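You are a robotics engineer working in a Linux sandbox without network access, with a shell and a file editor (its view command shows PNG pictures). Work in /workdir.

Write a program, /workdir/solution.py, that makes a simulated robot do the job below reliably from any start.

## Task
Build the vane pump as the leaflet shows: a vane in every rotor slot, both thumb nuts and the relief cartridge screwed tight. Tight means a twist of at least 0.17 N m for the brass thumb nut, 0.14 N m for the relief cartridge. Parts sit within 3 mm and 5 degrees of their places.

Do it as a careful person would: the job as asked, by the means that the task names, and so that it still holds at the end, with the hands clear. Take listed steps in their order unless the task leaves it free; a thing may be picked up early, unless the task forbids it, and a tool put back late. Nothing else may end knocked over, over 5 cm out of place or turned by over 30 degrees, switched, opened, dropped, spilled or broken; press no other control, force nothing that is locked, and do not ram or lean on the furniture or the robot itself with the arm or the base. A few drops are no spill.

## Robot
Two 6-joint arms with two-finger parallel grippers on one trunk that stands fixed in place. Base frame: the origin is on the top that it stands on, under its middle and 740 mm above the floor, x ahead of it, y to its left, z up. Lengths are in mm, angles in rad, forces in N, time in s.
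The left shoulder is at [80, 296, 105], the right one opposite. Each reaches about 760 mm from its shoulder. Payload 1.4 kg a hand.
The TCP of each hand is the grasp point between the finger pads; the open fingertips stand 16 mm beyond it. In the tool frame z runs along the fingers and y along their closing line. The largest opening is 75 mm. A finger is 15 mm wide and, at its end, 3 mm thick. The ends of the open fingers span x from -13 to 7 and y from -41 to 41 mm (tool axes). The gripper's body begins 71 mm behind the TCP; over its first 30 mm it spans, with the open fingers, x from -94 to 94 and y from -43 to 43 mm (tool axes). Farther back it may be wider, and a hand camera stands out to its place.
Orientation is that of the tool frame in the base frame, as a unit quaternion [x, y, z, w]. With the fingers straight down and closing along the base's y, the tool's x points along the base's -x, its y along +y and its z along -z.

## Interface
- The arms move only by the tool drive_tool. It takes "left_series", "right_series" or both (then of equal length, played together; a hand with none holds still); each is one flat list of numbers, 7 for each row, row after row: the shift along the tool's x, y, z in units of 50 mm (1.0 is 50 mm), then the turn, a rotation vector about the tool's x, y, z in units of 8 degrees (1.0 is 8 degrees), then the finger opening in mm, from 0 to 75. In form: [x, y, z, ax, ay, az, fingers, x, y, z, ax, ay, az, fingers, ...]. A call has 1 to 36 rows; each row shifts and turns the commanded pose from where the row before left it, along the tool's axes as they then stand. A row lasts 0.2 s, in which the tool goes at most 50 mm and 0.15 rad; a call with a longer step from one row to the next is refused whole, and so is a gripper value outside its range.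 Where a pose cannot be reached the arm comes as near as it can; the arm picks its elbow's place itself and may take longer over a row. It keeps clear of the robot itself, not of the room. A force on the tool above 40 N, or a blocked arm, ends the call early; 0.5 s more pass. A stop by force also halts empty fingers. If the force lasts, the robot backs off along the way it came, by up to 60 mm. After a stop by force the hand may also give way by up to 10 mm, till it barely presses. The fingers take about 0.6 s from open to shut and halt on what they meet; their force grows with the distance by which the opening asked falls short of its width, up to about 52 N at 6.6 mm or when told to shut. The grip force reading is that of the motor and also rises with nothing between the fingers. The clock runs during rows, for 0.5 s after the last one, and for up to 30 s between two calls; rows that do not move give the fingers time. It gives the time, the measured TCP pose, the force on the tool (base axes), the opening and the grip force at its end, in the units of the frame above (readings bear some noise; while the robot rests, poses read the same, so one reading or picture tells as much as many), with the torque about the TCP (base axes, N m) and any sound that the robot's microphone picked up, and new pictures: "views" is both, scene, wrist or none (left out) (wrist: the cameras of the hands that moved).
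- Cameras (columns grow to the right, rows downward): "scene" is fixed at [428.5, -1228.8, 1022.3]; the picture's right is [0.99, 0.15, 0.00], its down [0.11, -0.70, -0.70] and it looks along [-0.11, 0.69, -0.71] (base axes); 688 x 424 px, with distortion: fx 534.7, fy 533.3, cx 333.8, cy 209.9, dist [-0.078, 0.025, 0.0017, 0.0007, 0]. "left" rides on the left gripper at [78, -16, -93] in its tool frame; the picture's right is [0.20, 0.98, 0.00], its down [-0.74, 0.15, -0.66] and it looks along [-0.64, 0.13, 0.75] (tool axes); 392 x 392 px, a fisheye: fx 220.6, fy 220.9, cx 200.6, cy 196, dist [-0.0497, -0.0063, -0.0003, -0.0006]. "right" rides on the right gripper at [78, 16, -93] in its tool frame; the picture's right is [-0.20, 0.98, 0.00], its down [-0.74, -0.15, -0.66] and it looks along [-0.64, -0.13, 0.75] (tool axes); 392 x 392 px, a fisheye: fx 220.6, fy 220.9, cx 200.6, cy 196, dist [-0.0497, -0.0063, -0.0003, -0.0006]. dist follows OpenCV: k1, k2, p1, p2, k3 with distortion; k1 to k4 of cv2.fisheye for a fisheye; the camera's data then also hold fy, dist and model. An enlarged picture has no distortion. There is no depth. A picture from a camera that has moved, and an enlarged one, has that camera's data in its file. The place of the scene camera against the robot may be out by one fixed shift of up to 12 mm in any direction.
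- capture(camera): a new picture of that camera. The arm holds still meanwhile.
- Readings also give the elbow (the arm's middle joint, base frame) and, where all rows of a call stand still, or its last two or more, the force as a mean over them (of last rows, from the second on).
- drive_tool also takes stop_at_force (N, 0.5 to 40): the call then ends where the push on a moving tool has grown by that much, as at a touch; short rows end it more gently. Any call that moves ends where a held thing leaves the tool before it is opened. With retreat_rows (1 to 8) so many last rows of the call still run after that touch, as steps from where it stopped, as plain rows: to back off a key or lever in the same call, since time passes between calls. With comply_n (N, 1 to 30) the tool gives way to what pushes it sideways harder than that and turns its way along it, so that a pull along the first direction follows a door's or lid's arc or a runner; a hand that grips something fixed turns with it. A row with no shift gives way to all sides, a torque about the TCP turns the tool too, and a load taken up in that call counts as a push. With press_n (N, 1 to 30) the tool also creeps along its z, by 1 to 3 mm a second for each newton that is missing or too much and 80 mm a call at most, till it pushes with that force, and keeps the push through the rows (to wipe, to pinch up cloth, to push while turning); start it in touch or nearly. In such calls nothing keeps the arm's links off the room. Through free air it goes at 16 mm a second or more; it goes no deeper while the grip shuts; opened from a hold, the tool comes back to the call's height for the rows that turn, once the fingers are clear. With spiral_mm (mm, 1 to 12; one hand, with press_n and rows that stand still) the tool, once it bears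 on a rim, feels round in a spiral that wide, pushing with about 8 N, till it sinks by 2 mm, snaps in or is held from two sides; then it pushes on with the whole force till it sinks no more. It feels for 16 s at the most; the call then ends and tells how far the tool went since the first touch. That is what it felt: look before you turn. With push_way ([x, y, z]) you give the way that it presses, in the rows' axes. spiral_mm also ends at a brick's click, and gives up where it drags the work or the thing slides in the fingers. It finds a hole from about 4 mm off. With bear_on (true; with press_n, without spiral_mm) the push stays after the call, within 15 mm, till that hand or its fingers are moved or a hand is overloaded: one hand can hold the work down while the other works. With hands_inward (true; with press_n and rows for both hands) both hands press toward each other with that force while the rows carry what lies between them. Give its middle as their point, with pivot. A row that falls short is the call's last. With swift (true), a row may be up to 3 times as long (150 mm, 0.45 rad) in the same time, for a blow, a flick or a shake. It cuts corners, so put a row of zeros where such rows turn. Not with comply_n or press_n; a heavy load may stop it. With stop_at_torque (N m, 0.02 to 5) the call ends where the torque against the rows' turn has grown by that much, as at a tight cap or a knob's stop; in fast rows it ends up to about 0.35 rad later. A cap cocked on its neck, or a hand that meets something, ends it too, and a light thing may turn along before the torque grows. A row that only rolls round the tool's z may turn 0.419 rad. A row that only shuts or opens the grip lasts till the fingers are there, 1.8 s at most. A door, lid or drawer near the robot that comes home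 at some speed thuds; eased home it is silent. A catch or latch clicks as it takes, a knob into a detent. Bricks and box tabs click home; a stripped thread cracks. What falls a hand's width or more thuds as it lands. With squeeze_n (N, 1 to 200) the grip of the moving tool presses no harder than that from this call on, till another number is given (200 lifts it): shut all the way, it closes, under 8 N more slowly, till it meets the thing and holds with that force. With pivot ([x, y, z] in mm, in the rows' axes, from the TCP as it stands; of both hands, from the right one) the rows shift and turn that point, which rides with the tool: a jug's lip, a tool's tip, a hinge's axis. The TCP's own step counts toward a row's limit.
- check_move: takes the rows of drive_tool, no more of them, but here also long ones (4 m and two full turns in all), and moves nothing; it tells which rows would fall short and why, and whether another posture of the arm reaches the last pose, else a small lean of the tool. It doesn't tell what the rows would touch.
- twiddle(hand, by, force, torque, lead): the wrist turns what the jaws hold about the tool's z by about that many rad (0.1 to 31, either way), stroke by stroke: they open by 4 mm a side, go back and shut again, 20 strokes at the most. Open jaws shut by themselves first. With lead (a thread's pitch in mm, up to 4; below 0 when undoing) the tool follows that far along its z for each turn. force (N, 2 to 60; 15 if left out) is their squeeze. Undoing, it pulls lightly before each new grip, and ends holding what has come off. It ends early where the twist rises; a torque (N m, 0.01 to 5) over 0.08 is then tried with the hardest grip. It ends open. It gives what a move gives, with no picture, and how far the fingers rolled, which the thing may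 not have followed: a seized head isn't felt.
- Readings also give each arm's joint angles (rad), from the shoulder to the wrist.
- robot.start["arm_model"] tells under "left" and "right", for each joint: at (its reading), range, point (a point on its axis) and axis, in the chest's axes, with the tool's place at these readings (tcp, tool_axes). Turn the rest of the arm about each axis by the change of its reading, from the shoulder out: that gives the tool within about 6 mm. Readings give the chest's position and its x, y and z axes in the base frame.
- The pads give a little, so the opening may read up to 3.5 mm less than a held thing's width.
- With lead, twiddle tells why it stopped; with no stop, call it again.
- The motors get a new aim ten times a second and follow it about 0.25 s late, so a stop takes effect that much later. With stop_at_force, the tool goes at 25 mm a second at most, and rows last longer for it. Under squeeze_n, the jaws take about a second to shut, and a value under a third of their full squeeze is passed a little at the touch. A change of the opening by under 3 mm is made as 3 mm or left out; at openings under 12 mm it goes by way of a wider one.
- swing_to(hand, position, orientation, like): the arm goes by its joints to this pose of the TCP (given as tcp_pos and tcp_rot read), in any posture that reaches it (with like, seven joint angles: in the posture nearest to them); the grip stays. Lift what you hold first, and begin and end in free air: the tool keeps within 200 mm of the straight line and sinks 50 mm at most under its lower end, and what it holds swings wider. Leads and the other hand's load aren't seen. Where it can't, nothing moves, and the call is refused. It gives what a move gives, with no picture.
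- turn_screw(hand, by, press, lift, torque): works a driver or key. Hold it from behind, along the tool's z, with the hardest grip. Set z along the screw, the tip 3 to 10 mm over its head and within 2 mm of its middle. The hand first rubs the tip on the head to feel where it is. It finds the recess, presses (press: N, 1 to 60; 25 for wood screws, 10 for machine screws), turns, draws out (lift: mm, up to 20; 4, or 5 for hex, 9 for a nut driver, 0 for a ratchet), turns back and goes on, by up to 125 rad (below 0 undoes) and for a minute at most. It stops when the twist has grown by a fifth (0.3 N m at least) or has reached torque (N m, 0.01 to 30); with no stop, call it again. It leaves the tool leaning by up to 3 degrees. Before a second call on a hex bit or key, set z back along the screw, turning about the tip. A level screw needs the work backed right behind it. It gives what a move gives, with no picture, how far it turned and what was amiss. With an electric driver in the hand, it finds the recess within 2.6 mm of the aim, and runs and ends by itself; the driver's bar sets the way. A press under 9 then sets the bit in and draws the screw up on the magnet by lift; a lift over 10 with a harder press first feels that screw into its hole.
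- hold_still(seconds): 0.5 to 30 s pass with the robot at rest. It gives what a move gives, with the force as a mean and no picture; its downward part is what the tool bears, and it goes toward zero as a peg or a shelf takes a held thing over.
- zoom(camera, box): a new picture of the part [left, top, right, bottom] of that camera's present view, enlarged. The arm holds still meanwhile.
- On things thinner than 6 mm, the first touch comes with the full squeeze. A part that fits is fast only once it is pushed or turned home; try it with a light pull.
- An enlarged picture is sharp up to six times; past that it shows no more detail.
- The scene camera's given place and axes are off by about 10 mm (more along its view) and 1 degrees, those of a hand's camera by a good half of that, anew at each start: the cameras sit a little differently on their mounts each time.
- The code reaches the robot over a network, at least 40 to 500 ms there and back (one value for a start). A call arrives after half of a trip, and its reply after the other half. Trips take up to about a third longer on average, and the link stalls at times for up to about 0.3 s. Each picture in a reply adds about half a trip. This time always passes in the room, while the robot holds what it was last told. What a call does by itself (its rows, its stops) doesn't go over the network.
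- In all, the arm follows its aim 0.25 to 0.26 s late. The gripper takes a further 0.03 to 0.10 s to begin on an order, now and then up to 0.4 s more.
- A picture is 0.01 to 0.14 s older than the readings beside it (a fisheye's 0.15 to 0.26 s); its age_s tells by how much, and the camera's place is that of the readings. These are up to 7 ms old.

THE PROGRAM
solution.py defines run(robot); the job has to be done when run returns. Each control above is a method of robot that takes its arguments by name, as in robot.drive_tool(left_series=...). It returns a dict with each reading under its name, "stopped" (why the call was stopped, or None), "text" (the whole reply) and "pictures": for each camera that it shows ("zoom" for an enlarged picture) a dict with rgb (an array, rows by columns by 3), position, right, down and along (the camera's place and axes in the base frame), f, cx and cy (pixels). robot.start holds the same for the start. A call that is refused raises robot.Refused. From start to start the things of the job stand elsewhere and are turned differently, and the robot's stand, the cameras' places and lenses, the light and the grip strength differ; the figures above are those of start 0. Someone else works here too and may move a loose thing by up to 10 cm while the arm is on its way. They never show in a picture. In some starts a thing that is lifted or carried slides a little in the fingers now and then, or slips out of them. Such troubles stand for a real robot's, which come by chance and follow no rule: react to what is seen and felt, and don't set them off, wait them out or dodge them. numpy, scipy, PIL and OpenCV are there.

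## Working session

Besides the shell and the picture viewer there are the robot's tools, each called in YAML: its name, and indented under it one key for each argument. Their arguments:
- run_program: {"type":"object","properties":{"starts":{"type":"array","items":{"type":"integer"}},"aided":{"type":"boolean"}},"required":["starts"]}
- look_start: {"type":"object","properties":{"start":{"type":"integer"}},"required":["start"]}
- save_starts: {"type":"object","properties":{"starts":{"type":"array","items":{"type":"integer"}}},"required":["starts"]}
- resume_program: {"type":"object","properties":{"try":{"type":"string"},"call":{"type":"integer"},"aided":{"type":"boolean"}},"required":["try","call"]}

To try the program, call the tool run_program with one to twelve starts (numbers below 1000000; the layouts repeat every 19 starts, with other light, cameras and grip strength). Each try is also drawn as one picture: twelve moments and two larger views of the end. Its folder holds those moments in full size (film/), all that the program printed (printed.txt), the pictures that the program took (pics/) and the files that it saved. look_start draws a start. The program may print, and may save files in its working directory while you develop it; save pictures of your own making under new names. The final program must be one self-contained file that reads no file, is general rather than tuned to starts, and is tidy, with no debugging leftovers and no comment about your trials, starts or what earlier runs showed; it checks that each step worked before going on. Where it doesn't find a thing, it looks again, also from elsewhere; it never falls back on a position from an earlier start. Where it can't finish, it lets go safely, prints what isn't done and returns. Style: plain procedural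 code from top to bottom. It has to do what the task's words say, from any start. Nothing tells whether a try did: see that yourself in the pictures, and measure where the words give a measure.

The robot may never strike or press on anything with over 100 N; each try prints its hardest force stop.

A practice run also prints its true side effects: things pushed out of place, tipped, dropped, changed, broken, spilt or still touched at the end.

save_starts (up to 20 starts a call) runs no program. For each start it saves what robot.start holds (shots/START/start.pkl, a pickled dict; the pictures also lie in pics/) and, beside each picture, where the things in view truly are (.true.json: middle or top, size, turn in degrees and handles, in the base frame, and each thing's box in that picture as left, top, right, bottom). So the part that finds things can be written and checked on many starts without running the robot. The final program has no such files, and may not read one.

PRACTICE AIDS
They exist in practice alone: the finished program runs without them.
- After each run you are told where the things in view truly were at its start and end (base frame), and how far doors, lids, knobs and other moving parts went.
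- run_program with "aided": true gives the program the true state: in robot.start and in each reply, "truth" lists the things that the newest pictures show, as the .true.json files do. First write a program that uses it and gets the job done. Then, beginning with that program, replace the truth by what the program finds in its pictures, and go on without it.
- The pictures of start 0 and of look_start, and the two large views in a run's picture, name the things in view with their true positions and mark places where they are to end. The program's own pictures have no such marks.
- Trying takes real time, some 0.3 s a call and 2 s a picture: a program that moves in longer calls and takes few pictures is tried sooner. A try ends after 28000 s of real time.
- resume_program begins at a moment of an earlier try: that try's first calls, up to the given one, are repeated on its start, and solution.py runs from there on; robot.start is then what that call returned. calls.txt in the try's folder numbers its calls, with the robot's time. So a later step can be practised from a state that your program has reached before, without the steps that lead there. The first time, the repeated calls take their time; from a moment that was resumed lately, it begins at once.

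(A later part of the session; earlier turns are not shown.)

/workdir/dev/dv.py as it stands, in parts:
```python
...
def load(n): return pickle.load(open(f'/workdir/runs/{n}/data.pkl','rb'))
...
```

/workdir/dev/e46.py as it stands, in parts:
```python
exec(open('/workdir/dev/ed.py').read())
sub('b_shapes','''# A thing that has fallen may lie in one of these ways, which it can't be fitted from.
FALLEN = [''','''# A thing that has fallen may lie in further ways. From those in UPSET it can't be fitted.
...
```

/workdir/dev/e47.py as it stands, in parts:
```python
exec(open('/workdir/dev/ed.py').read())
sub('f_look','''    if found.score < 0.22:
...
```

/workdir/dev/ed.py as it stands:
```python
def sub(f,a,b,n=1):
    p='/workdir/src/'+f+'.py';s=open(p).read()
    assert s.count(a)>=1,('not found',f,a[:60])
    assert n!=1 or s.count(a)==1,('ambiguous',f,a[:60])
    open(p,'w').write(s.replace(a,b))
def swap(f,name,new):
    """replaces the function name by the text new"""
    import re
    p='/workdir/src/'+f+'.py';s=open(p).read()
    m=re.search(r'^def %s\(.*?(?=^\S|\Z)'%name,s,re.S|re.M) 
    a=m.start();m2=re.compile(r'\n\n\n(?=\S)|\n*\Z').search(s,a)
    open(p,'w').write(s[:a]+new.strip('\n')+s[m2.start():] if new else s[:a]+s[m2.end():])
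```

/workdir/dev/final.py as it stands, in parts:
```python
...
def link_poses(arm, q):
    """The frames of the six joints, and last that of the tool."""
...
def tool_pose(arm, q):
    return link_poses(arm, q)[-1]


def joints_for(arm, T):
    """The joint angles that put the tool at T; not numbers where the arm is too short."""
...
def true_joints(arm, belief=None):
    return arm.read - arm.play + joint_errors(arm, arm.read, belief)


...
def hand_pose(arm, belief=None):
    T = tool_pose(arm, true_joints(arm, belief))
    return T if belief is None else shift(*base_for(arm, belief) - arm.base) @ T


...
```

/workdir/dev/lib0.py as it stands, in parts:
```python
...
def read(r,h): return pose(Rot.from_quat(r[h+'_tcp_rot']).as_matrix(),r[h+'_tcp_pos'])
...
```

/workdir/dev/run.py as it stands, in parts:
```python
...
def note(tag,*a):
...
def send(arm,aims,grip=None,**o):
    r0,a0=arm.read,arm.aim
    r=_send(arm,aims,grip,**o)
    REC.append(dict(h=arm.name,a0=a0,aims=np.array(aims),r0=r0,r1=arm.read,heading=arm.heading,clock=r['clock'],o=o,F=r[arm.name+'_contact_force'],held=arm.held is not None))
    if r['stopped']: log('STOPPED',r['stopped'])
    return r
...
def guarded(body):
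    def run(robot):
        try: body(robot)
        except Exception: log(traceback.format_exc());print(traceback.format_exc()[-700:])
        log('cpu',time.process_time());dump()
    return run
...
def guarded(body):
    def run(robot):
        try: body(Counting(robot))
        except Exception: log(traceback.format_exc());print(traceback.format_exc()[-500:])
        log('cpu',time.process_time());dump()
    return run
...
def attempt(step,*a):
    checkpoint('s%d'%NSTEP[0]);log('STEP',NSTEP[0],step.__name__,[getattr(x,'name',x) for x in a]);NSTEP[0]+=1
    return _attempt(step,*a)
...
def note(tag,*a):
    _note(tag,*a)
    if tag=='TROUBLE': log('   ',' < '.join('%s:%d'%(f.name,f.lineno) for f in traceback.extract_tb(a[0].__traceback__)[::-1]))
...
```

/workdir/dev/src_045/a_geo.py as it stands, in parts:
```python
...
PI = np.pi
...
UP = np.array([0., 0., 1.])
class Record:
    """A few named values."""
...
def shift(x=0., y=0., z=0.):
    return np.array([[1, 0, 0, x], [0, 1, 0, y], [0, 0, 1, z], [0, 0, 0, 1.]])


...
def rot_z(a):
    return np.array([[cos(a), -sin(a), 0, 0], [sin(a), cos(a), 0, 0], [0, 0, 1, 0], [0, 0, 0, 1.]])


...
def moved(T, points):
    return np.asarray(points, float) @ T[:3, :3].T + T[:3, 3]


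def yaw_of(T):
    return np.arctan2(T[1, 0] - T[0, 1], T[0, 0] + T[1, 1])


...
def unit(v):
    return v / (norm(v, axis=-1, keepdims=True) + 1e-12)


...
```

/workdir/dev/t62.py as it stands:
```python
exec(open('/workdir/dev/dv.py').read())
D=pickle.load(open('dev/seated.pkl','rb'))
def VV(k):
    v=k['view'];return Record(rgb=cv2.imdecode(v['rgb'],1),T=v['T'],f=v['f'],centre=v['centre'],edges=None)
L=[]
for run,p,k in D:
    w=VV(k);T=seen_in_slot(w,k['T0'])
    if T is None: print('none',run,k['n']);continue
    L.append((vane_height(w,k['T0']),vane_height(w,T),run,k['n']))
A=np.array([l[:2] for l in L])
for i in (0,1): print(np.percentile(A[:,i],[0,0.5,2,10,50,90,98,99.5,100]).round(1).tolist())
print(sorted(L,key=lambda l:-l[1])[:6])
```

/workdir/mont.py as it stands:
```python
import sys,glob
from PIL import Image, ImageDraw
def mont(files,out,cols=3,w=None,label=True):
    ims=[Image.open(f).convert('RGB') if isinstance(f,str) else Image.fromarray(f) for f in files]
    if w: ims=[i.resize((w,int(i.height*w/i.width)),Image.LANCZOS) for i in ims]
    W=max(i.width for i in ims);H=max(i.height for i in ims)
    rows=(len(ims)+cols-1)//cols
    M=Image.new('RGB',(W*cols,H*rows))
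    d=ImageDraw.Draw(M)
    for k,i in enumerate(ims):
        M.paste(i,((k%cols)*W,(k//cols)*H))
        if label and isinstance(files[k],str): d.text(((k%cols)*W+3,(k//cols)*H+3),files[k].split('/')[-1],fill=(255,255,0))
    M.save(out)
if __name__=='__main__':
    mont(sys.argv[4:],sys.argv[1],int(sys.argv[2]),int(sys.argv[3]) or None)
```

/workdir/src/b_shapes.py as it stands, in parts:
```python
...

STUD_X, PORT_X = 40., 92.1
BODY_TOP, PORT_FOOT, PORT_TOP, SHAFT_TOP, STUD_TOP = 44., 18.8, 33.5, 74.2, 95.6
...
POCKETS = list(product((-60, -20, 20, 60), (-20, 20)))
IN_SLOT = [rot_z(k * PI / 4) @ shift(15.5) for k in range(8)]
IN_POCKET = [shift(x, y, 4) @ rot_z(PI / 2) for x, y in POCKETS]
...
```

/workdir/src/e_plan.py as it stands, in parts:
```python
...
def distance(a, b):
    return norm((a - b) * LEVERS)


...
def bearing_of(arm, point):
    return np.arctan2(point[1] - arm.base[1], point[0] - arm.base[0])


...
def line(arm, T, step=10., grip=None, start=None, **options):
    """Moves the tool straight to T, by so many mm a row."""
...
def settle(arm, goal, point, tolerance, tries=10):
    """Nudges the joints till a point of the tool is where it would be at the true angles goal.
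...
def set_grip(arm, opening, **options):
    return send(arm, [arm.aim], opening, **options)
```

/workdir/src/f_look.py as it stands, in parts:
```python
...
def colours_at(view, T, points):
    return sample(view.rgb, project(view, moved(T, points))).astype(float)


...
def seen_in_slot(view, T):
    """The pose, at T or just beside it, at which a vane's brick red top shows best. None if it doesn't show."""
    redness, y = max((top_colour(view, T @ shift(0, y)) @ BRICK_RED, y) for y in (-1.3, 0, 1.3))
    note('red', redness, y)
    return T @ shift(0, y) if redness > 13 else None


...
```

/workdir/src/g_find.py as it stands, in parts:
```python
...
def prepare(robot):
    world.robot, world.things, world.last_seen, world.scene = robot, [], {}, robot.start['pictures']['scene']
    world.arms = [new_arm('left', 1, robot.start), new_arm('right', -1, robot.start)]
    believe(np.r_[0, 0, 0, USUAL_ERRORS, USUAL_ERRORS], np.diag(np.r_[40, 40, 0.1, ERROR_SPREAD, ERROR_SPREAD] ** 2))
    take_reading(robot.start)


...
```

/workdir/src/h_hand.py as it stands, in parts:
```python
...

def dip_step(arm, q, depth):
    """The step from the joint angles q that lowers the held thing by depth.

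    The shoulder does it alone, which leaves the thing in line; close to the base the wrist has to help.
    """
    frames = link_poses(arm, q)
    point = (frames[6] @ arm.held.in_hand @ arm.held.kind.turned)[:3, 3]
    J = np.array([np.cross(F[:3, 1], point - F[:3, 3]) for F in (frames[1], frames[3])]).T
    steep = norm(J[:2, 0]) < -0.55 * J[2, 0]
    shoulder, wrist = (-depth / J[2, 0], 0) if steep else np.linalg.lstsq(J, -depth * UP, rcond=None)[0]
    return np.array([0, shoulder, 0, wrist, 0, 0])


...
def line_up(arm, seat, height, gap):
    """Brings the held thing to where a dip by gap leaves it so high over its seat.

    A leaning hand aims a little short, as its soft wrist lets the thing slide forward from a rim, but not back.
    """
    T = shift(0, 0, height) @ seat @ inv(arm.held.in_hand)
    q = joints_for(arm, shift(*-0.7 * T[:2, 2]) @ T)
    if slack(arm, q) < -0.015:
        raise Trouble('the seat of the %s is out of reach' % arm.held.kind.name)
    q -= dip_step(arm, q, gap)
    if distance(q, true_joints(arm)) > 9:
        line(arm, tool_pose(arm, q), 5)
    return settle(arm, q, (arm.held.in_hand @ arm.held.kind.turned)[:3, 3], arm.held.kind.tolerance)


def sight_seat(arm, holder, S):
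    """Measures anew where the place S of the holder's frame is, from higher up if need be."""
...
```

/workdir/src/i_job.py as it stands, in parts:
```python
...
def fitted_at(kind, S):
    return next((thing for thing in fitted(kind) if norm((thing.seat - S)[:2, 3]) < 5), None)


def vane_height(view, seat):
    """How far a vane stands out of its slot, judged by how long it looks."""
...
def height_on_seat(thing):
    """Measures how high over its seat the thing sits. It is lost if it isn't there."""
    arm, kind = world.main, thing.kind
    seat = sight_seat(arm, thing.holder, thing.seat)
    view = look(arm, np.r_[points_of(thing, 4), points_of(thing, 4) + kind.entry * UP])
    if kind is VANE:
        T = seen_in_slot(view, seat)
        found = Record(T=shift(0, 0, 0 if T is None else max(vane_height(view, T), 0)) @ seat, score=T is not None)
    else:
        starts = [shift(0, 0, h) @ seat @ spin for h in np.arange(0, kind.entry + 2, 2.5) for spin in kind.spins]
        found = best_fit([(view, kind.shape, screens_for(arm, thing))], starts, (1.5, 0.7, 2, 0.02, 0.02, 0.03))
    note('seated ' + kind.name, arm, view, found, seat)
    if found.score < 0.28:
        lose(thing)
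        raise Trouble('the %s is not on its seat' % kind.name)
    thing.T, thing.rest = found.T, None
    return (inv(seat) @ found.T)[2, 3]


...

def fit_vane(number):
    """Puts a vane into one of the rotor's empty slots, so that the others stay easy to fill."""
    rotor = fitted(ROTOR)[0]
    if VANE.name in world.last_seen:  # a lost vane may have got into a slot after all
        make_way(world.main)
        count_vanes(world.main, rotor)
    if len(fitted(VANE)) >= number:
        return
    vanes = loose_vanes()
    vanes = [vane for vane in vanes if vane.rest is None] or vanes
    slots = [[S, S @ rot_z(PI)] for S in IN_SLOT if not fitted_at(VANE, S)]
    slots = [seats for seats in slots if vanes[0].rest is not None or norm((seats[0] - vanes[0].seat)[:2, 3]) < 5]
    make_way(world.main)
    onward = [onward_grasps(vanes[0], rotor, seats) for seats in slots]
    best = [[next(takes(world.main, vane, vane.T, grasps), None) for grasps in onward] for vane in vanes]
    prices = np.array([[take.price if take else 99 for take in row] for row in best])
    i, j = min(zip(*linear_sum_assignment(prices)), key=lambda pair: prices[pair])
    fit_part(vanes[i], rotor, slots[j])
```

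```bash
cd /workdir; python - <<'E'
exec(open('/workdir/dev/ed.py').read())
sub('b_shapes','IN_SLOT = [rot_z(k * PI / 4) @ shift(15.5) for k in range(8)]','IN_SLOT = [rot_z(k * PI / 4) @ shift(VANE_X) for k in range(8)]')
sub('b_shapes','STUD_X, PORT_X = 40., 92.1','VANE_X, STUD_X, PORT_X = 15., 40., 92.1')
sub('h_hand','''def dip_step(arm, q, depth):
    """The step from the joint angles q that lowers the held thing by depth.
''','''def leading_point(arm):
    """The foot of the held thing, or else the fingertips, in the tool's frame."""
    return (0, 0, 16) if arm.held is None else (arm.held.in_hand @ arm.held.kind.turned)[:3, 3]


def dip_step(arm, q, depth):
    """The step from the joint angles q that lowers the leading point by depth.
''')
sub('h_hand','''    The shoulder does it alone, which leaves the thing in line;''','''    The shoulder does it alone, which leaves the point in line;''')
sub('h_hand','''    point = (frames[6] @ arm.held.in_hand @ arm.held.kind.turned)[:3, 3]
''','''    point = moved(frames[6], leading_point(arm))
''')
sub('h_hand','''settle(arm, q, (arm.held.in_hand @ arm.held.kind.turned)[:3, 3], arm.held.kind.tolerance)''','''settle(arm, q, leading_point(arm), arm.held.kind.tolerance)''')
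swap('i_job','vane_height','''def vane_pose(view, seat):
    """Where a vane is in its slot, or None. The higher it stands out, the longer it looks."""
    T = seen_in_slot(view, seat)
    if T is None:
        return None
    x, _, z = moved(inv(T), view.T[:3, 3]) - 24 * UP
    along = np.arange(-18, 18, 0.2)
    red = colours_at(view, T, [(a, 0, 23.7) for a in along]) @ BRICK_RED
    beyond = along[red < 0.6 * np.median(red[abs(along) < 3])]
    low, high = beyond[beyond < 0].max(initial=-18), beyond[beyond > 0].min(initial=18)
    return seat @ shift((low + high) / 2, 0, max(high - low - 11, 0) * z / max(abs(x), 0.3 * z))
''')
sub('i_job','''        T = seen_in_slot(view, seat)
        found = Record(T=shift(0, 0, 0 if T is None else max(vane_height(view, T), 0)) @ seat, score=T is not None)
''','''        T = vane_pose(view, seat)
        found = Record(T=seat if T is None else T, score=T is not None)
''')
sub('i_job','''def fit_vane(number):''','''def out_of_slot(vane):
    """How much too far from the shaft a fitted vane stands."""
    return norm((vane.T - vane.holder.T)[:2, 3]) - VANE_X


def slide_in(vane, pull):
    """Presses the shut fingertips on a vane's top, and has the wrist pull them toward the shaft."""
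    arm, rotor = world.main, vane.holder
    S, outward = inv(rotor.T) @ vane.T, unit((vane.T - rotor.T)[:3, 3] * [1, 1, 0])
    set_grip(arm, 0)
    hand = hand_pose(arm)
    lean = np.clip(-hand[2, 0] / 0.08, -1, 1)
    lowest = np.array([5.4 * lean, 0, 16])
    for gap in (10, 3, 3):
        top = sight_seat(arm, rotor, S)[:3, 3] + 24 * UP + 3 * abs(lean) * outward
        q = joints_for(arm, shift(*top - moved(hand, lowest)) @ hand)
        q -= dip_step(arm, q, gap)
        if distance(q, true_joints(arm)) > 6:
            line(arm, tool_pose(arm, q), 5)
        settle(arm, q, lowest, VANE.tolerance)
    note('over vane', lean, moved(inv(rotor.T @ S), moved(hand_pose(arm), lowest)))
    dip(arm, 15)
    note('pressed vane', moved(inv(rotor.T @ S), moved(hand_pose(arm), lowest)), world.reply[arm.name + '_contact_force'])
    frames = link_poses(arm, q)
    J = np.array([np.cross(frames[k][:3, AXES[k]], top - frames[k][:3, 3])[:2] for k in (3, 4)]).T
    step = np.r_[0, 0, 0, np.linalg.solve(J, -pull * outward[:2]), 0]
    send(arm, list(np.linspace(arm.aim, arm.aim + step, 8)))
    note('pulled vane', moved(inv(rotor.T @ S), moved(hand_pose(arm), lowest)), world.reply[arm.name + '_contact_force'])
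    line(arm, hand, 8)
    height_on_seat(vane)
    note('slid', norm(S[:2, 3]), norm((vane.T - rotor.T)[:2, 3]))


def fit_vane(number):''')
sub('i_job','''    slots = [[S, S @ rot_z(PI)] for S in IN_SLOT if not fitted_at(VANE, S)]
''','''    away = inv(rotor.T) @ rot_z(bearing_of(world.main, rotor.T[:3, 3]))[:, 0]  # a dip drifts toward the arm
    slots = [S @ shift(0.2 + 0.35 * S[:, 0] @ away) for S in IN_SLOT if not fitted_at(VANE, S)]
    slots = [[S, S @ rot_z(PI)] for S in slots]
''')
sub('i_job','''    fit_part(vanes[i], rotor, slots[j])''','''    fit_part(vanes[i], rotor, slots[j])
    for pull in (12, 16, 20, 20):
        if out_of_slot(vanes[i]) > 2.2:
            slide_in(vanes[i], pull)
    if out_of_slot(vanes[i]) > 3:
        print('Not done: vane %d stands %.1f mm too far out in its slot.' % (number, out_of_slot(vanes[i])))''')
E
grep -n "def moved" -A5 src/a_geo.py; grep -n "def bearing_of" -A4 src/*.py
cat > solution.py <<'E'
exec(open('/workdir/dev/run.py').read())
LIMIT.update(troubles=4,clock=1600)
_fp=fit_part
def fit_part(thing,holder,seats):
    if thing.kind is VANE:
        a=yaw_of(inv(world.pump.T)@holder.T@seats[0])
        r=1/np.hypot(cos(a)/25.5,sin(a)/22.1)-5.5-0.6-15
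        d=shift(*(r*unit(seats[0][:2,3])));seats=[d@S for S in seats]
    return _fp(thing,holder,seats)
_o=out_of_slot
def out_of_slot(v): return _o(v)+0.7
def body(robot):
    prepare(robot)
    for name,*st in STEPS[:13]:
        if not attempt(*st): break
    attempt(withdraw)
run=guarded(body)
E
cp solution.py dev/probe_slide.py; python dev/t62.py 2>&1 | tail -1
```

```text
68:def moved(T, points):
69-    return np.asarray(points, float) @ T[:3, :3].T + T[:3, 3]
70-
71-
72-def yaw_of(T):
73-    return np.arctan2(T[1, 0] - T[0, 1], T[0, 0] + T[1, 1])
src/e_plan.py:121:def bearing_of(arm, point):
src/e_plan.py-122-    return np.arctan2(point[1] - arm.base[1], point[0] - arm.base[0])
src/e_plan.py-123-
src/e_plan.py-124-
src/e_plan.py-125-def leant(arm, T, lean):
NameError: name 'vane_height' is not defined
```

```bash
cd /workdir; cat > dev/t62.py <<'E'
exec(open('/workdir/dev/dv.py').read())
D=pickle.load(open('dev/seated.pkl','rb'))
def VV(k):
    v=k['view'];return Record(rgb=cv2.imdecode(v['rgb'],1),T=v['T'],f=v['f'],centre=v['centre'],edges=None)
L=[]
for run,p,k in D:
    T=vane_pose(VV(k),k['T0'])
    L.append((norm((T-p['T'])[:2,3]),(inv(k['T0'])@T)[2,3]))
print(np.percentile(L,[0,0.5,2,10,50,90,98,99.5,100],axis=0).T)
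E
python dev/t62.py
```

```text
[[13.8  13.99 14.2  14.5  15.6  17.   17.96 18.2  19.3 ]
 [-0.   -0.   -0.    0.    0.    0.43  0.77  0.87  1.13]]
```

run_program:
  starts: [180,168]

```text
start 180: the program ran to its end; ended at 1147 s after 926 calls; force stops 0; side effects: vane is still touched; picture: runs/047_start180/film.png
truly, at the start (base frame, mm): bronze port plate middle [282.0, 169.0, 4.0], turned 113.0 degrees; cam ring middle [432.0, -95.0, 12.0], turned 47.0 degrees; slotted rotor middle [126.0, -46.0, 12.0], turned -75.0 degrees; pump vane middle [178.0, -232.0, 16.0], turned 14.0 degrees; pump vane middle [188.0, -271.0, 16.0], turned 14.0 degrees; pump vane middle [197.0, -309.0, 16.0], turned 14.0 degrees; pump vane middle [207.0, -348.0, 16.0], turned 14.0 degrees; pump vane middle [217.0, -222.0, 16.0], turned 14.0 degrees; pump vane middle [226.0, -261.0, 16.0], turned 14.0 degrees; pump vane middle [236.0, -300.0, 16.0], turned 14.0 degrees; pump vane middle [245.0, -339.0, 16.0], turned 14.0 degrees; clear pump cover middle [237.0, 323.0, 6.0], turned 28.0 degrees; brass thumb nut middle [451.0, -455.0, 7.0], turned 3.0 degrees; relief cartridge middle [326.0, -256.0, 13.0], turned -27.0 degrees; cartridge holder middle [365.0, -425.0, 9.0], turned -90.0 degrees; vane holder middle [212.0, -285.0, 6.0], turned -76.0 degrees
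truly, at the end (base frame, mm): bronze port plate middle [295.0, -61.0, 48.0], turned 90.0 degrees; cam ring middle [295.0, -61.0, 64.0], turned 90.0 degrees; slotted rotor middle [295.0, -60.0, 64.0], turned -90.0 degrees; pump vane middle [217.0, -189.0, 85.0], turned 15.0 degrees; clear pump cover middle [237.0, 323.0, 6.0], turned 28.0 degrees; brass thumb nut middle [451.0, -455.0, 7.0], turned 3.0 degrees; relief cartridge middle [326.0, -256.0, 13.0], turned -27.0 degrees; vane holder middle [214.0, -284.0, 6.0], turned -76.0 degrees; cartridge holder middle [365.0, -425.0, 9.0], turned -90.0 degrees; leaflet middle [614.0, -80.0, 133.0], turned -90.0 degrees
Not done: vane 6 stands 3.8 mm too far out in its slot.
Trouble: the right arm fell short.
Trouble: there is no place to put the vane down.
Trouble: there is no place to put the vane down.
th>.Trouble: there is no place to put the vane down

During handling of the above exception, another exception occurred:

Traceback (most recent call last):
  File "<string>", line 75, in run
  File "solution.py", line 15, in body
    if not attempt(*st): break
           ~~~~~~~^^^^^
  File "<string>", line 84, in attempt
  File "/workdir/src/k_run.py", line 52, in attempt
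    note('TROUBLE', trouble)
    ~~~~^^^^^^^^^^^^^^^^^^^^
  File "<string>", line 100, in note
<run_path>.Abort: dev abort

start 168: the program ran to its end; ended at 1373 s after 1300 calls; force stops 0; side effects: none; picture: runs/047_start168/film.png
truly, at the start (base frame, mm): bronze port plate middle [212.0, 244.0, 4.0], turned -89.0 degrees; cam ring middle [521.0, 364.0, 12.0], turned -61.0 degrees; slotted rotor middle [446.0, 126.0, 12.0], turned -36.0 degrees; pump vane middle [178.0, 89.0, 16.0], turned -38.0 degrees; pump vane middle [154.0, 57.0, 16.0], turned -38.0 degrees; pump vane middle [129.0, 26.0, 16.0], turned -38.0 degrees; pump vane middle [104.0, -6.0, 16.0], turned -38.0 degrees; pump vane middle [210.0, 64.0, 16.0], turned -38.0 degrees; pump vane middle [185.0, 33.0, 16.0], turned -38.0 degrees; pump vane middle [160.0, 1.0, 16.0], turned -38.0 degrees; pump vane middle [136.0, -30.0, 16.0], turned -38.0 degrees; clear pump cover middle [758.0, 373.0, 6.0], turned 31.0 degrees; brass thumb nut middle [92.0, 155.0, 7.0], turned 38.0 degrees; brass thumb nut middle [335.0, -151.0, 7.0], turned -146.0 degrees; relief cartridge middle [416.0, 48.0, 13.0], turned -26.0 degrees; cartridge holder middle [170.0, -134.0, 9.0], turned -135.0 degrees
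truly, at the end (base frame, mm): bronze port plate middle [378.0, 173.0, 48.0], turned -135.0 degrees; cam ring middle [378.0, 174.0, 64.0], turned 45.0 degrees; slotted rotor middle [378.0, 174.0, 64.0], turned 45.0 degrees; pump vane middle [378.0, 189.0, 64.0], turned -90.0 degrees; pump vane middle [365.0, 160.0, 64.0], turned 46.0 degrees; pump vane middle [389.0, 162.0, 64.0], turned -45.0 degrees; pump vane middle [393.0, 173.0, 64.0], turned -1.0 degrees; pump vane middle [378.0, 158.0, 64.0], turned 89.0 degrees; pump vane middle [392.0, 187.0, 64.0], turned -135.0 degrees; clear pump cover middle [758.0, 373.0, 6.0], turned 31.0 degrees; brass thumb nut middle [92.0, 155.0, 7.0], turned 38.0 degrees; brass thumb nut middle [335.0, -151.0, 7.0], turned -146.0 degrees; relief cartridge middle [416.0, 48.0, 13.0], turned -26.0 degrees; cartridge holder middle [170.0, -134.0, 9.0], turned -135.0 degrees; vane holder middle [156.0, 28.0, 6.0], turned -128.0 degrees
Trouble: the cam ring lies otherwise than it seemed.
Not done: vane 3 stands 4.5 mm too far out in its slot.
Not done: vane 7 stands 5.4 mm too far out in its slot.
```

```bash
cd /workdir; for s in 180 168; do echo == $s; grep "STEP\|over vane\|pressed vane\|pulled vane\|slid\|TROUBLE\|plan vane\|SHORT\|ANCHOR\|relay" runs/047_start$s/log.txt | cut -c1-200; done
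```

```text
== 180
   0.0 STEP 0 ready_arms []
  20.3 STEP 1 look_round []
 248.2 STEP 2 stack ['port plate', 44.0]
 314.3 STEP 3 stack ['rotor', 52.0]
 370.5 STEP 4 stack ['cam ring', 52.0]
 432.1 STEP 5 fit_vane [1]
 450.7 plan vane tilt 0.0 [ 0.39 -0.17  2.31  1.   -0.   -0.15] [0.77 0.33 1.57 1.24 0.   0.02]
 512.7 STEP 6 fit_vane [2]
 512.7 plan vane tilt 0.0 [ 0.21 -0.16  2.3   1.01 -0.    0.04] [ 0.67  0.41  1.46  1.28  0.   -0.65]
 576.4 STEP 7 fit_vane [3]
 576.4 plan vane tilt 0.0 [ 0.02 -0.14  2.29  1.   -0.01  0.22] [ 0.78  0.47  1.37  1.3  -0.    0.01]
 632.8 STEP 8 fit_vane [4]
 632.8 plan vane tilt 0.0 [-0.15 -0.09  2.25  0.99 -0.01  0.39] [0.9  0.42 1.45 1.27 0.   0.68]
 704.6 over vane -0.07961029988324579 [-0.68  0.17 27.79]
 707.2 pressed vane [ 1.08 -0.08 23.82] [-4.6, -4.5, 3.1]
 709.6 pulled vane [ 3.43  0.35 23.5 ] [0.1, -1.6, 3.9]
 711.6 slid 17.144439241561592 15.843433456919872
 711.6 STEP 9 fit_vane [5]
 711.6 plan vane tilt 10.000000000000028 [ 0.4  -0.12  2.32  1.12  0.02 -0.15] [ 1.05  0.29  1.66  1.23 -0.17  1.31]
 774.8 over vane -1.0 [-3.52 -0.13 26.65]
 777.4 pressed vane [-3.62  0.38 22.81] [-2.7, -2.8, 5.2]
 779.8 pulled vane [ 1.5   0.54 23.06] [-4.3, -2.0, 5.6]
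 781.9 slid 17.493473249882257 14.290998630293837
 781.9 STEP 10 fit_vane [6]
 781.9 plan vane tilt 10.000000000000028 [-0.16 -0.07  2.27  1.1  -0.07  0.41] [ 0.95  0.26  1.69  1.21 -0.17  1.42]
 862.7 over vane -1.0 [ 2.76  0.07 27.46]
 865.2 pressed vane [ 3.39  0.71 23.62] [-4.7, -3.1, 4.4]
 867.6 pulled vane [ 2.84  0.88 23.19] [-1.9, -0.9, 7.0]
 869.7 slid 17.704556081476262 18.204328001949495
 881.3 over vane -1.0 [ 2.73 -0.05 27.33]
 883.9 pressed vane [ 2.74 -0.04 23.44] [-4.3, -2.7, 5.7]
 886.3 pulled vane [ 0.96  0.19 22.89] [-2.5, -4.5, 6.1]
 888.4 slid 18.204556081476202 18.204197018567367
 910.7 over vane -1.0 [ 2.59  0.23 27.71]
 912.3 pressed vane [ 2.66 -0.06 23.48] [-3.7, -2.3, 4.6]
 914.8 pulled vane [ 0.48  0.44 23.03] [-1.2, -1.0, 8.3]
 916.8 slid 18.204556081476234 18.104064104169538
 930.3 over vane -1.0 [ 2.46  0.03 26.86]
 931.9 pressed vane [ 2.45  0.26 23.44] [-3.0, -1.8, 5.4]
 934.4 pulled vane [ 0.13  0.55 22.97] [-0.8, -2.9, 8.9]
 936.6 slid 18.104556081476197 18.10741045544502
 936.6 STEP 11 fit_vane [7]
 936.6 plan vane tilt 28.0 [ 0.21  0.2   2.15  1.28 -0.02  0.03] [ 1.18 -0.09  2.21  0.83 -0.44  2.01]
 994.8 STEP 12 fit_vane [8]
1004.7 relay vane right tilt 19.99999999999997 4 [ 0.04  0.08  2.2   1.21 -0.07  0.19] [ 230.24 -258.85    3.97]
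1071.6 relay vane right tilt 10.000000000000028 4 [0.2  0.05 2.16 1.15 0.   0.05] [ 221.59 -220.66    3.34]
1123.2 SHORT right [ 1.03 -1.36  2.8   0.75 -0.54 -0.67] [-144.51  -39.52  102.45   26.11   39.59  207.82] ["right hand out of reach, approached as far as the arm can: row 29 (row 29: the arm would me
1126.7 SHORT right [ 1.02 -1.36  2.8   0.75 -0.53 -0.65] [-139.3   -36.94  102.08   25.99   35.42  191.67] ["right hand out of reach, approached as far as the arm can: row 1 (row 1: the arm would meet
1130.2 SHORT right [ 1.01 -1.37  2.8   0.75 -0.53 -0.64] [-129.    -29.03  101.53   27.72   32.18  184.47] ["right hand out of reach, approached as far as the arm can: row 1 (row 1: the arm would meet
1132.6 TROUBLE the right arm fell short
1132.6     travel:247 < carry_over:180 < set_down:245 < relay:134 < fetch:157 < fit_part:252 < fit_part:9 < fit_vane:337 < attempt:49
1137.3 TROUBLE there is no place to put the vane down
1142.1 TROUBLE there is no place to put the vane down
1146.9 TROUBLE there is no place to put the vane down
    note('TROUBLE', trouble)
== 168
   0.0 STEP 0 ready_arms []
  17.1 STEP 1 look_round []
 210.1 STEP 2 stack ['port plate', 44.0]
 262.8 STEP 3 stack ['rotor', 52.0]
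 328.0 STEP 4 stack ['cam ring', 52.0]
 343.2 TROUBLE the cam ring lies otherwise than it seemed
 419.6 STEP 5 fit_vane [1]
 434.3 plan vane tilt 0.0 [-0.94  0.13  2.02  0.98 -0.    0.26] [-0.42  0.39  1.51  1.25 -0.01 -1.16]
 487.8 over vane -0.054616324155033105 [ 0.23  0.29 27.11]
 489.2 pressed vane [ 0.57  0.14 24.64] [-5.3, 1.3, 6.9]
 491.4 pulled vane [ 0.14  0.57 24.36] [-3.4, 0.6, 7.5]
 493.2 slid 17.700921981993616 17.500901616113346
 507.9 over vane -0.01738544453630597 [-0.26  0.02 27.08]
 509.3 pressed vane [-0.28 -0.49 24.11] [-5.5, 1.7, 6.4]
 511.5 pulled vane [-0.72 -0.09 24.05] [-3.0, 1.8, 7.4]
 513.3 slid 17.5009219819936 16.801020219917213
 527.8 over vane -0.031346150668235255 [ 0.19  0.03 26.23]
 529.2 pressed vane [-0.16 -0.74 23.27] [-5.6, 0.9, 5.9]
 531.4 pulled vane [-1.98 -0.03 23.11] [-2.4, 0.7, 9.5]
 533.2 slid 16.80092198199364 17.001282702430803
 545.3 over vane -0.04801855267340238 [ 0.18 -0.45 27.19]
 547.2 pressed vane [ 0.09 -0.99 23.44] [-5.2, 1.0, 4.7]
 549.4 pulled vane [-1.79 -0.26 23.03] [-4.1, 2.5, 7.8]
 551.2 slid 17.0009219819936 15.600474456301757
 551.2 STEP 6 fit_vane [2]
 551.2 plan vane tilt 0.0 [-1.12  0.37  1.71  1.05 -0.    0.45] [-0.28  0.32  1.6   1.23 -0.    1.84]
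 620.7 over vane 0.10628021047011532 [ 0.33  0.63 26.85]
 622.1 pressed vane [ 0.62  1.66 23.46] [-5.0, 2.3, 4.6]
 624.3 pulled vane [-0.08  1.84 23.48] [-2.5, 0.3, 5.2]
 626.3 slid 17.72457911278849 18.1245539078524
 642.9 over vane 0.1006653059818469 [-0.14  0.12 26.84]
 644.3 pressed vane [ 0.03  0.72 24.39] [-4.3, 3.0, 4.8]
 646.5 pulled vane [-1.09  1.37 24.01] [-3.5, 0.3, 6.4]
 648.4 slid 18.124579112788524 17.92456645304005
 662.8 over vane 0.12248122808513351 [ 0.75  0.24 27.68]
 664.2 pressed vane [ 0.47  0.55 23.95] [-5.2, 1.0, 4.7]
 666.4 pulled vane [-2.67  1.44 23.23] [-5.8, 0.6, 4.4]
 668.2 slid 17.92457911278848 15.724568230243833
 668.2 STEP 7 fit_vane [3]
 668.2 plan vane tilt 0.0 [-1.06  0.19  1.95  1.   -0.    0.39] [-0.29  0.39  1.51  1.25  0.    1.07]
 740.4 over vane 0.21227522916986677 [ 0.8   0.05 26.88]
 741.8 pressed vane [ 0.38  0.8  23.69] [-3.2, 2.3, 6.4]
 744.0 pulled vane [-0.12  0.57 23.51] [-3.4, 0.8, 6.4]
 745.8 slid 19.5498133981557 19.349742412570528
 760.3 over vane 0.20076701548832118 [ 0.17  0.35 26.48]
 761.7 pressed vane [-0.09  0.83 24.11] [-3.9, 2.1, 4.4]
 763.9 pulled vane [-1.37  1.25 23.82] [-2.5, 1.3, 7.4]
 765.9 slid 19.349813398155707 19.54976010896363
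 775.5 over vane 0.1626696057089605 [ 0.58 -0.01 27.54]
 777.5 pressed vane [ 0.31  0.43 24.35] [-4.7, 1.6, 5.5]
 779.7 pulled vane [-1.96  0.03 24.23] [-5.0, 1.2, 5.7]
 781.6 slid 19.549813398155617 18.64854011647533
 792.5 over vane 0.15126302498218727 [ 0.31  0.15 26.43]
 794.4 pressed vane [ 0.08  0.55 24.11] [-3.6, 1.7, 5.9]
 796.6 pulled vane [-1.82  0.98 23.98] [-4.6, 1.0, 7.9]
 798.5 slid 18.649813398155654 18.84839081933932
 798.5 STEP 8 fit_vane [4]
 798.5 plan vane tilt 0.0 [-1.02  0.32  1.78  1.03 -0.    0.35] [-0.38  0.45  1.42  1.28 -0.   -0.41]
 858.0 over vane 0.5419964428442479 [ 1.58 -0.07 26.01]
 859.4 pressed vane [ 1.37 -0.35 24.08] [-4.6, 1.5, 7.0]
 861.7 pulled vane [ 0.63 -0.46 24.32] [-5.7, 1.6, 6.8]
 863.5 slid 16.783836168366072 16.283651982352602
 863.5 STEP 9 fit_vane [5]
 863.5 plan vane tilt 0.0 [-1.17  0.25  1.87  1.02 -0.    0.5 ] [-0.33  0.45  1.41  1.29 -0.    0.32]
 928.3 over vane 0.1710938275689459 [ 0.56 -0.15 27.01]
 929.7 pressed vane [ 0.04  0.03 23.25] [-4.5, 2.1, 5.6]
 931.9 pulled vane [-0.24  0.12 23.48] [-1.0, 0.8, 6.8]
 933.9 slid 18.412775946750287 18.912656899245494
 948.2 over vane 0.10393360927813688 [ 0.28 -0.08 27.56]
 949.6 pressed vane [ 0.31 -0.12 24.71] [-3.6, 0.6, 7.0]
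 951.8 pulled vane [-0.33 -0.1  24.87] [-2.3, -0.6, 8.2]
 953.6 slid 18.912775946750287 17.512547470669077
 971.8 over vane -0.0181030737306152 [-0.16  0.28 27.86]
 973.2 pressed vane [-0.67  0.42 23.79] [-4.5, 1.5, 6.0]
 975.4 pulled vane [-2.09  0.87 23.63] [-7.0, 1.0, 6.1]
 977.0 slid 17.512775946750367 17.112307644301424
 989.4 over vane -0.18806520936661933 [ 0.38 -0.19 27.01]
 991.4 pressed vane [-0.08 -0.03 24.25] [-3.7, 0.7, 5.1]
 993.6 pulled vane [-0.87  0.22 24.18] [-4.4, 1.0, 7.7]
 995.2 slid 17.112775946750332 17.11230866779738
 995.2 STEP 10 fit_vane [6]
 995.2 plan vane tilt 10.000000000000028 [-0.93  0.12  2.02  0.83  0.04  0.25] [-0.32  0.41  1.45  1.12  0.05  0.31]
1043.5 over vane 1.0 [-3.09  0.13 25.37]
1045.5 pressed vane [-3.44  0.24 24.16] [-6.7, 2.0, 4.7]
1047.7 pulled vane [-3.06  0.13 24.25] [-3.4, 1.3, 4.6]
1049.7 slid 19.062259149192073 18.26333823163755
1066.2 over vane 1.0 [-2.61  0.1  27.62]
1067.6 pressed vane [-2.51  0.06 23.73] [-3.7, 0.8, 4.0]
1069.8 pulled vane [-0.36 -0.43 23.67] [-3.0, 1.7, 3.5]
1071.8 slid 18.262259149192005 17.06219840631202
1085.8 over vane 1.0 [-3.17  0.02 27.56]
1087.8 pressed vane [-2.87 -0.08 23.96] [-3.6, 0.7, 4.0]
1090.0 pulled vane [ 2.09 -0.29 24.53] [-3.5, 1.3, 3.2]
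1091.8 slid 17.062259149192016 18.663418360566524
1110.3 over vane 1.0 [-3.57  0.34 27.35]
1111.7 pressed vane [-3.71  0.37 23.85] [-3.4, 2.1, 5.3]
1113.9 pulled vane [ 1.85  0.37 23.69] [-2.3, 0.8, 3.0]
1115.5 slid 18.662259149191925 14.66296420798173
1115.5 STEP 11 fit_vane [7]
1115.5 plan vane tilt 10.000000000000028 [-1.17  0.61  1.39  1.29 -0.09  0.49] [-0.49  0.26  1.71  1.12  0.16 -1.88]
1168.6 over vane -1.0 [ 2.98  0.13 27.11]
1170.0 pressed vane [ 4.03 -0.28 23.56] [-4.3, 1.4, 4.2]
1172.2 pulled vane [ 2.59 -0.32 23.43] [-4.7, 2.7, 4.6]
1174.3 slid 19.75370430847081 20.253680018220333
1184.0 over vane -1.0 [ 2.92 -0.05 27.21]
1185.9 pressed vane [ 3.72 -0.78 24.02] [-6.1, 2.3, 4.6]
1188.1 pulled vane [ 2.3  -0.36 23.15] [-0.3, 0.9, 6.8]
1189.9 slid 20.253704308470734 19.9551407244043
1205.3 over vane -1.0 [ 3.1  -0.11 27.44]
1206.7 pressed vane [ 3.4  -0.45 24.28] [-1.8, 0.1, 4.5]
1208.9 pulled vane [ 0.21 -0.18 23.44] [-1.6, 1.4, 5.3]
1210.9 slid 19.95370430847076 19.55432133236291
1222.9 over vane -1.0 [ 3.08  0.26 28.19]
1224.3 pressed vane [ 3.61  0.35 23.65] [-3.7, 0.8, 3.4]
1226.5 pulled vane [ 0.7   0.23 23.23] [-1.6, 2.4, 6.9]
1228.5 slid 19.553704308470678 19.65362166690771
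1228.5 STEP 12 fit_vane [8]
1255.3 relay vane right tilt 10.000000000000028 11 [ 1.44  0.14  2.02  0.84 -0.1  -0.54] [210.11  61.22   3.84]
1308.7 plan vane tilt 10.000000000000028 [-0.94  0.11  2.03  0.83  0.04  0.26] [-0.38  0.4   1.46  1.12 -0.07 -0.41]
1355.6 over vane 1.0 [-3.28 -0.   27.75]
1357.6 pressed vane [-3.69 -0.17 24.1 ] [-3.8, 1.0, 4.7]
1359.8 pulled vane [-2.86 -0.41 24.24] [-2.9, 0.5, 3.7]
1361.7 slid 17.215803818494944 15.716484913874659
1361.7 STEP 13 withdraw []
```

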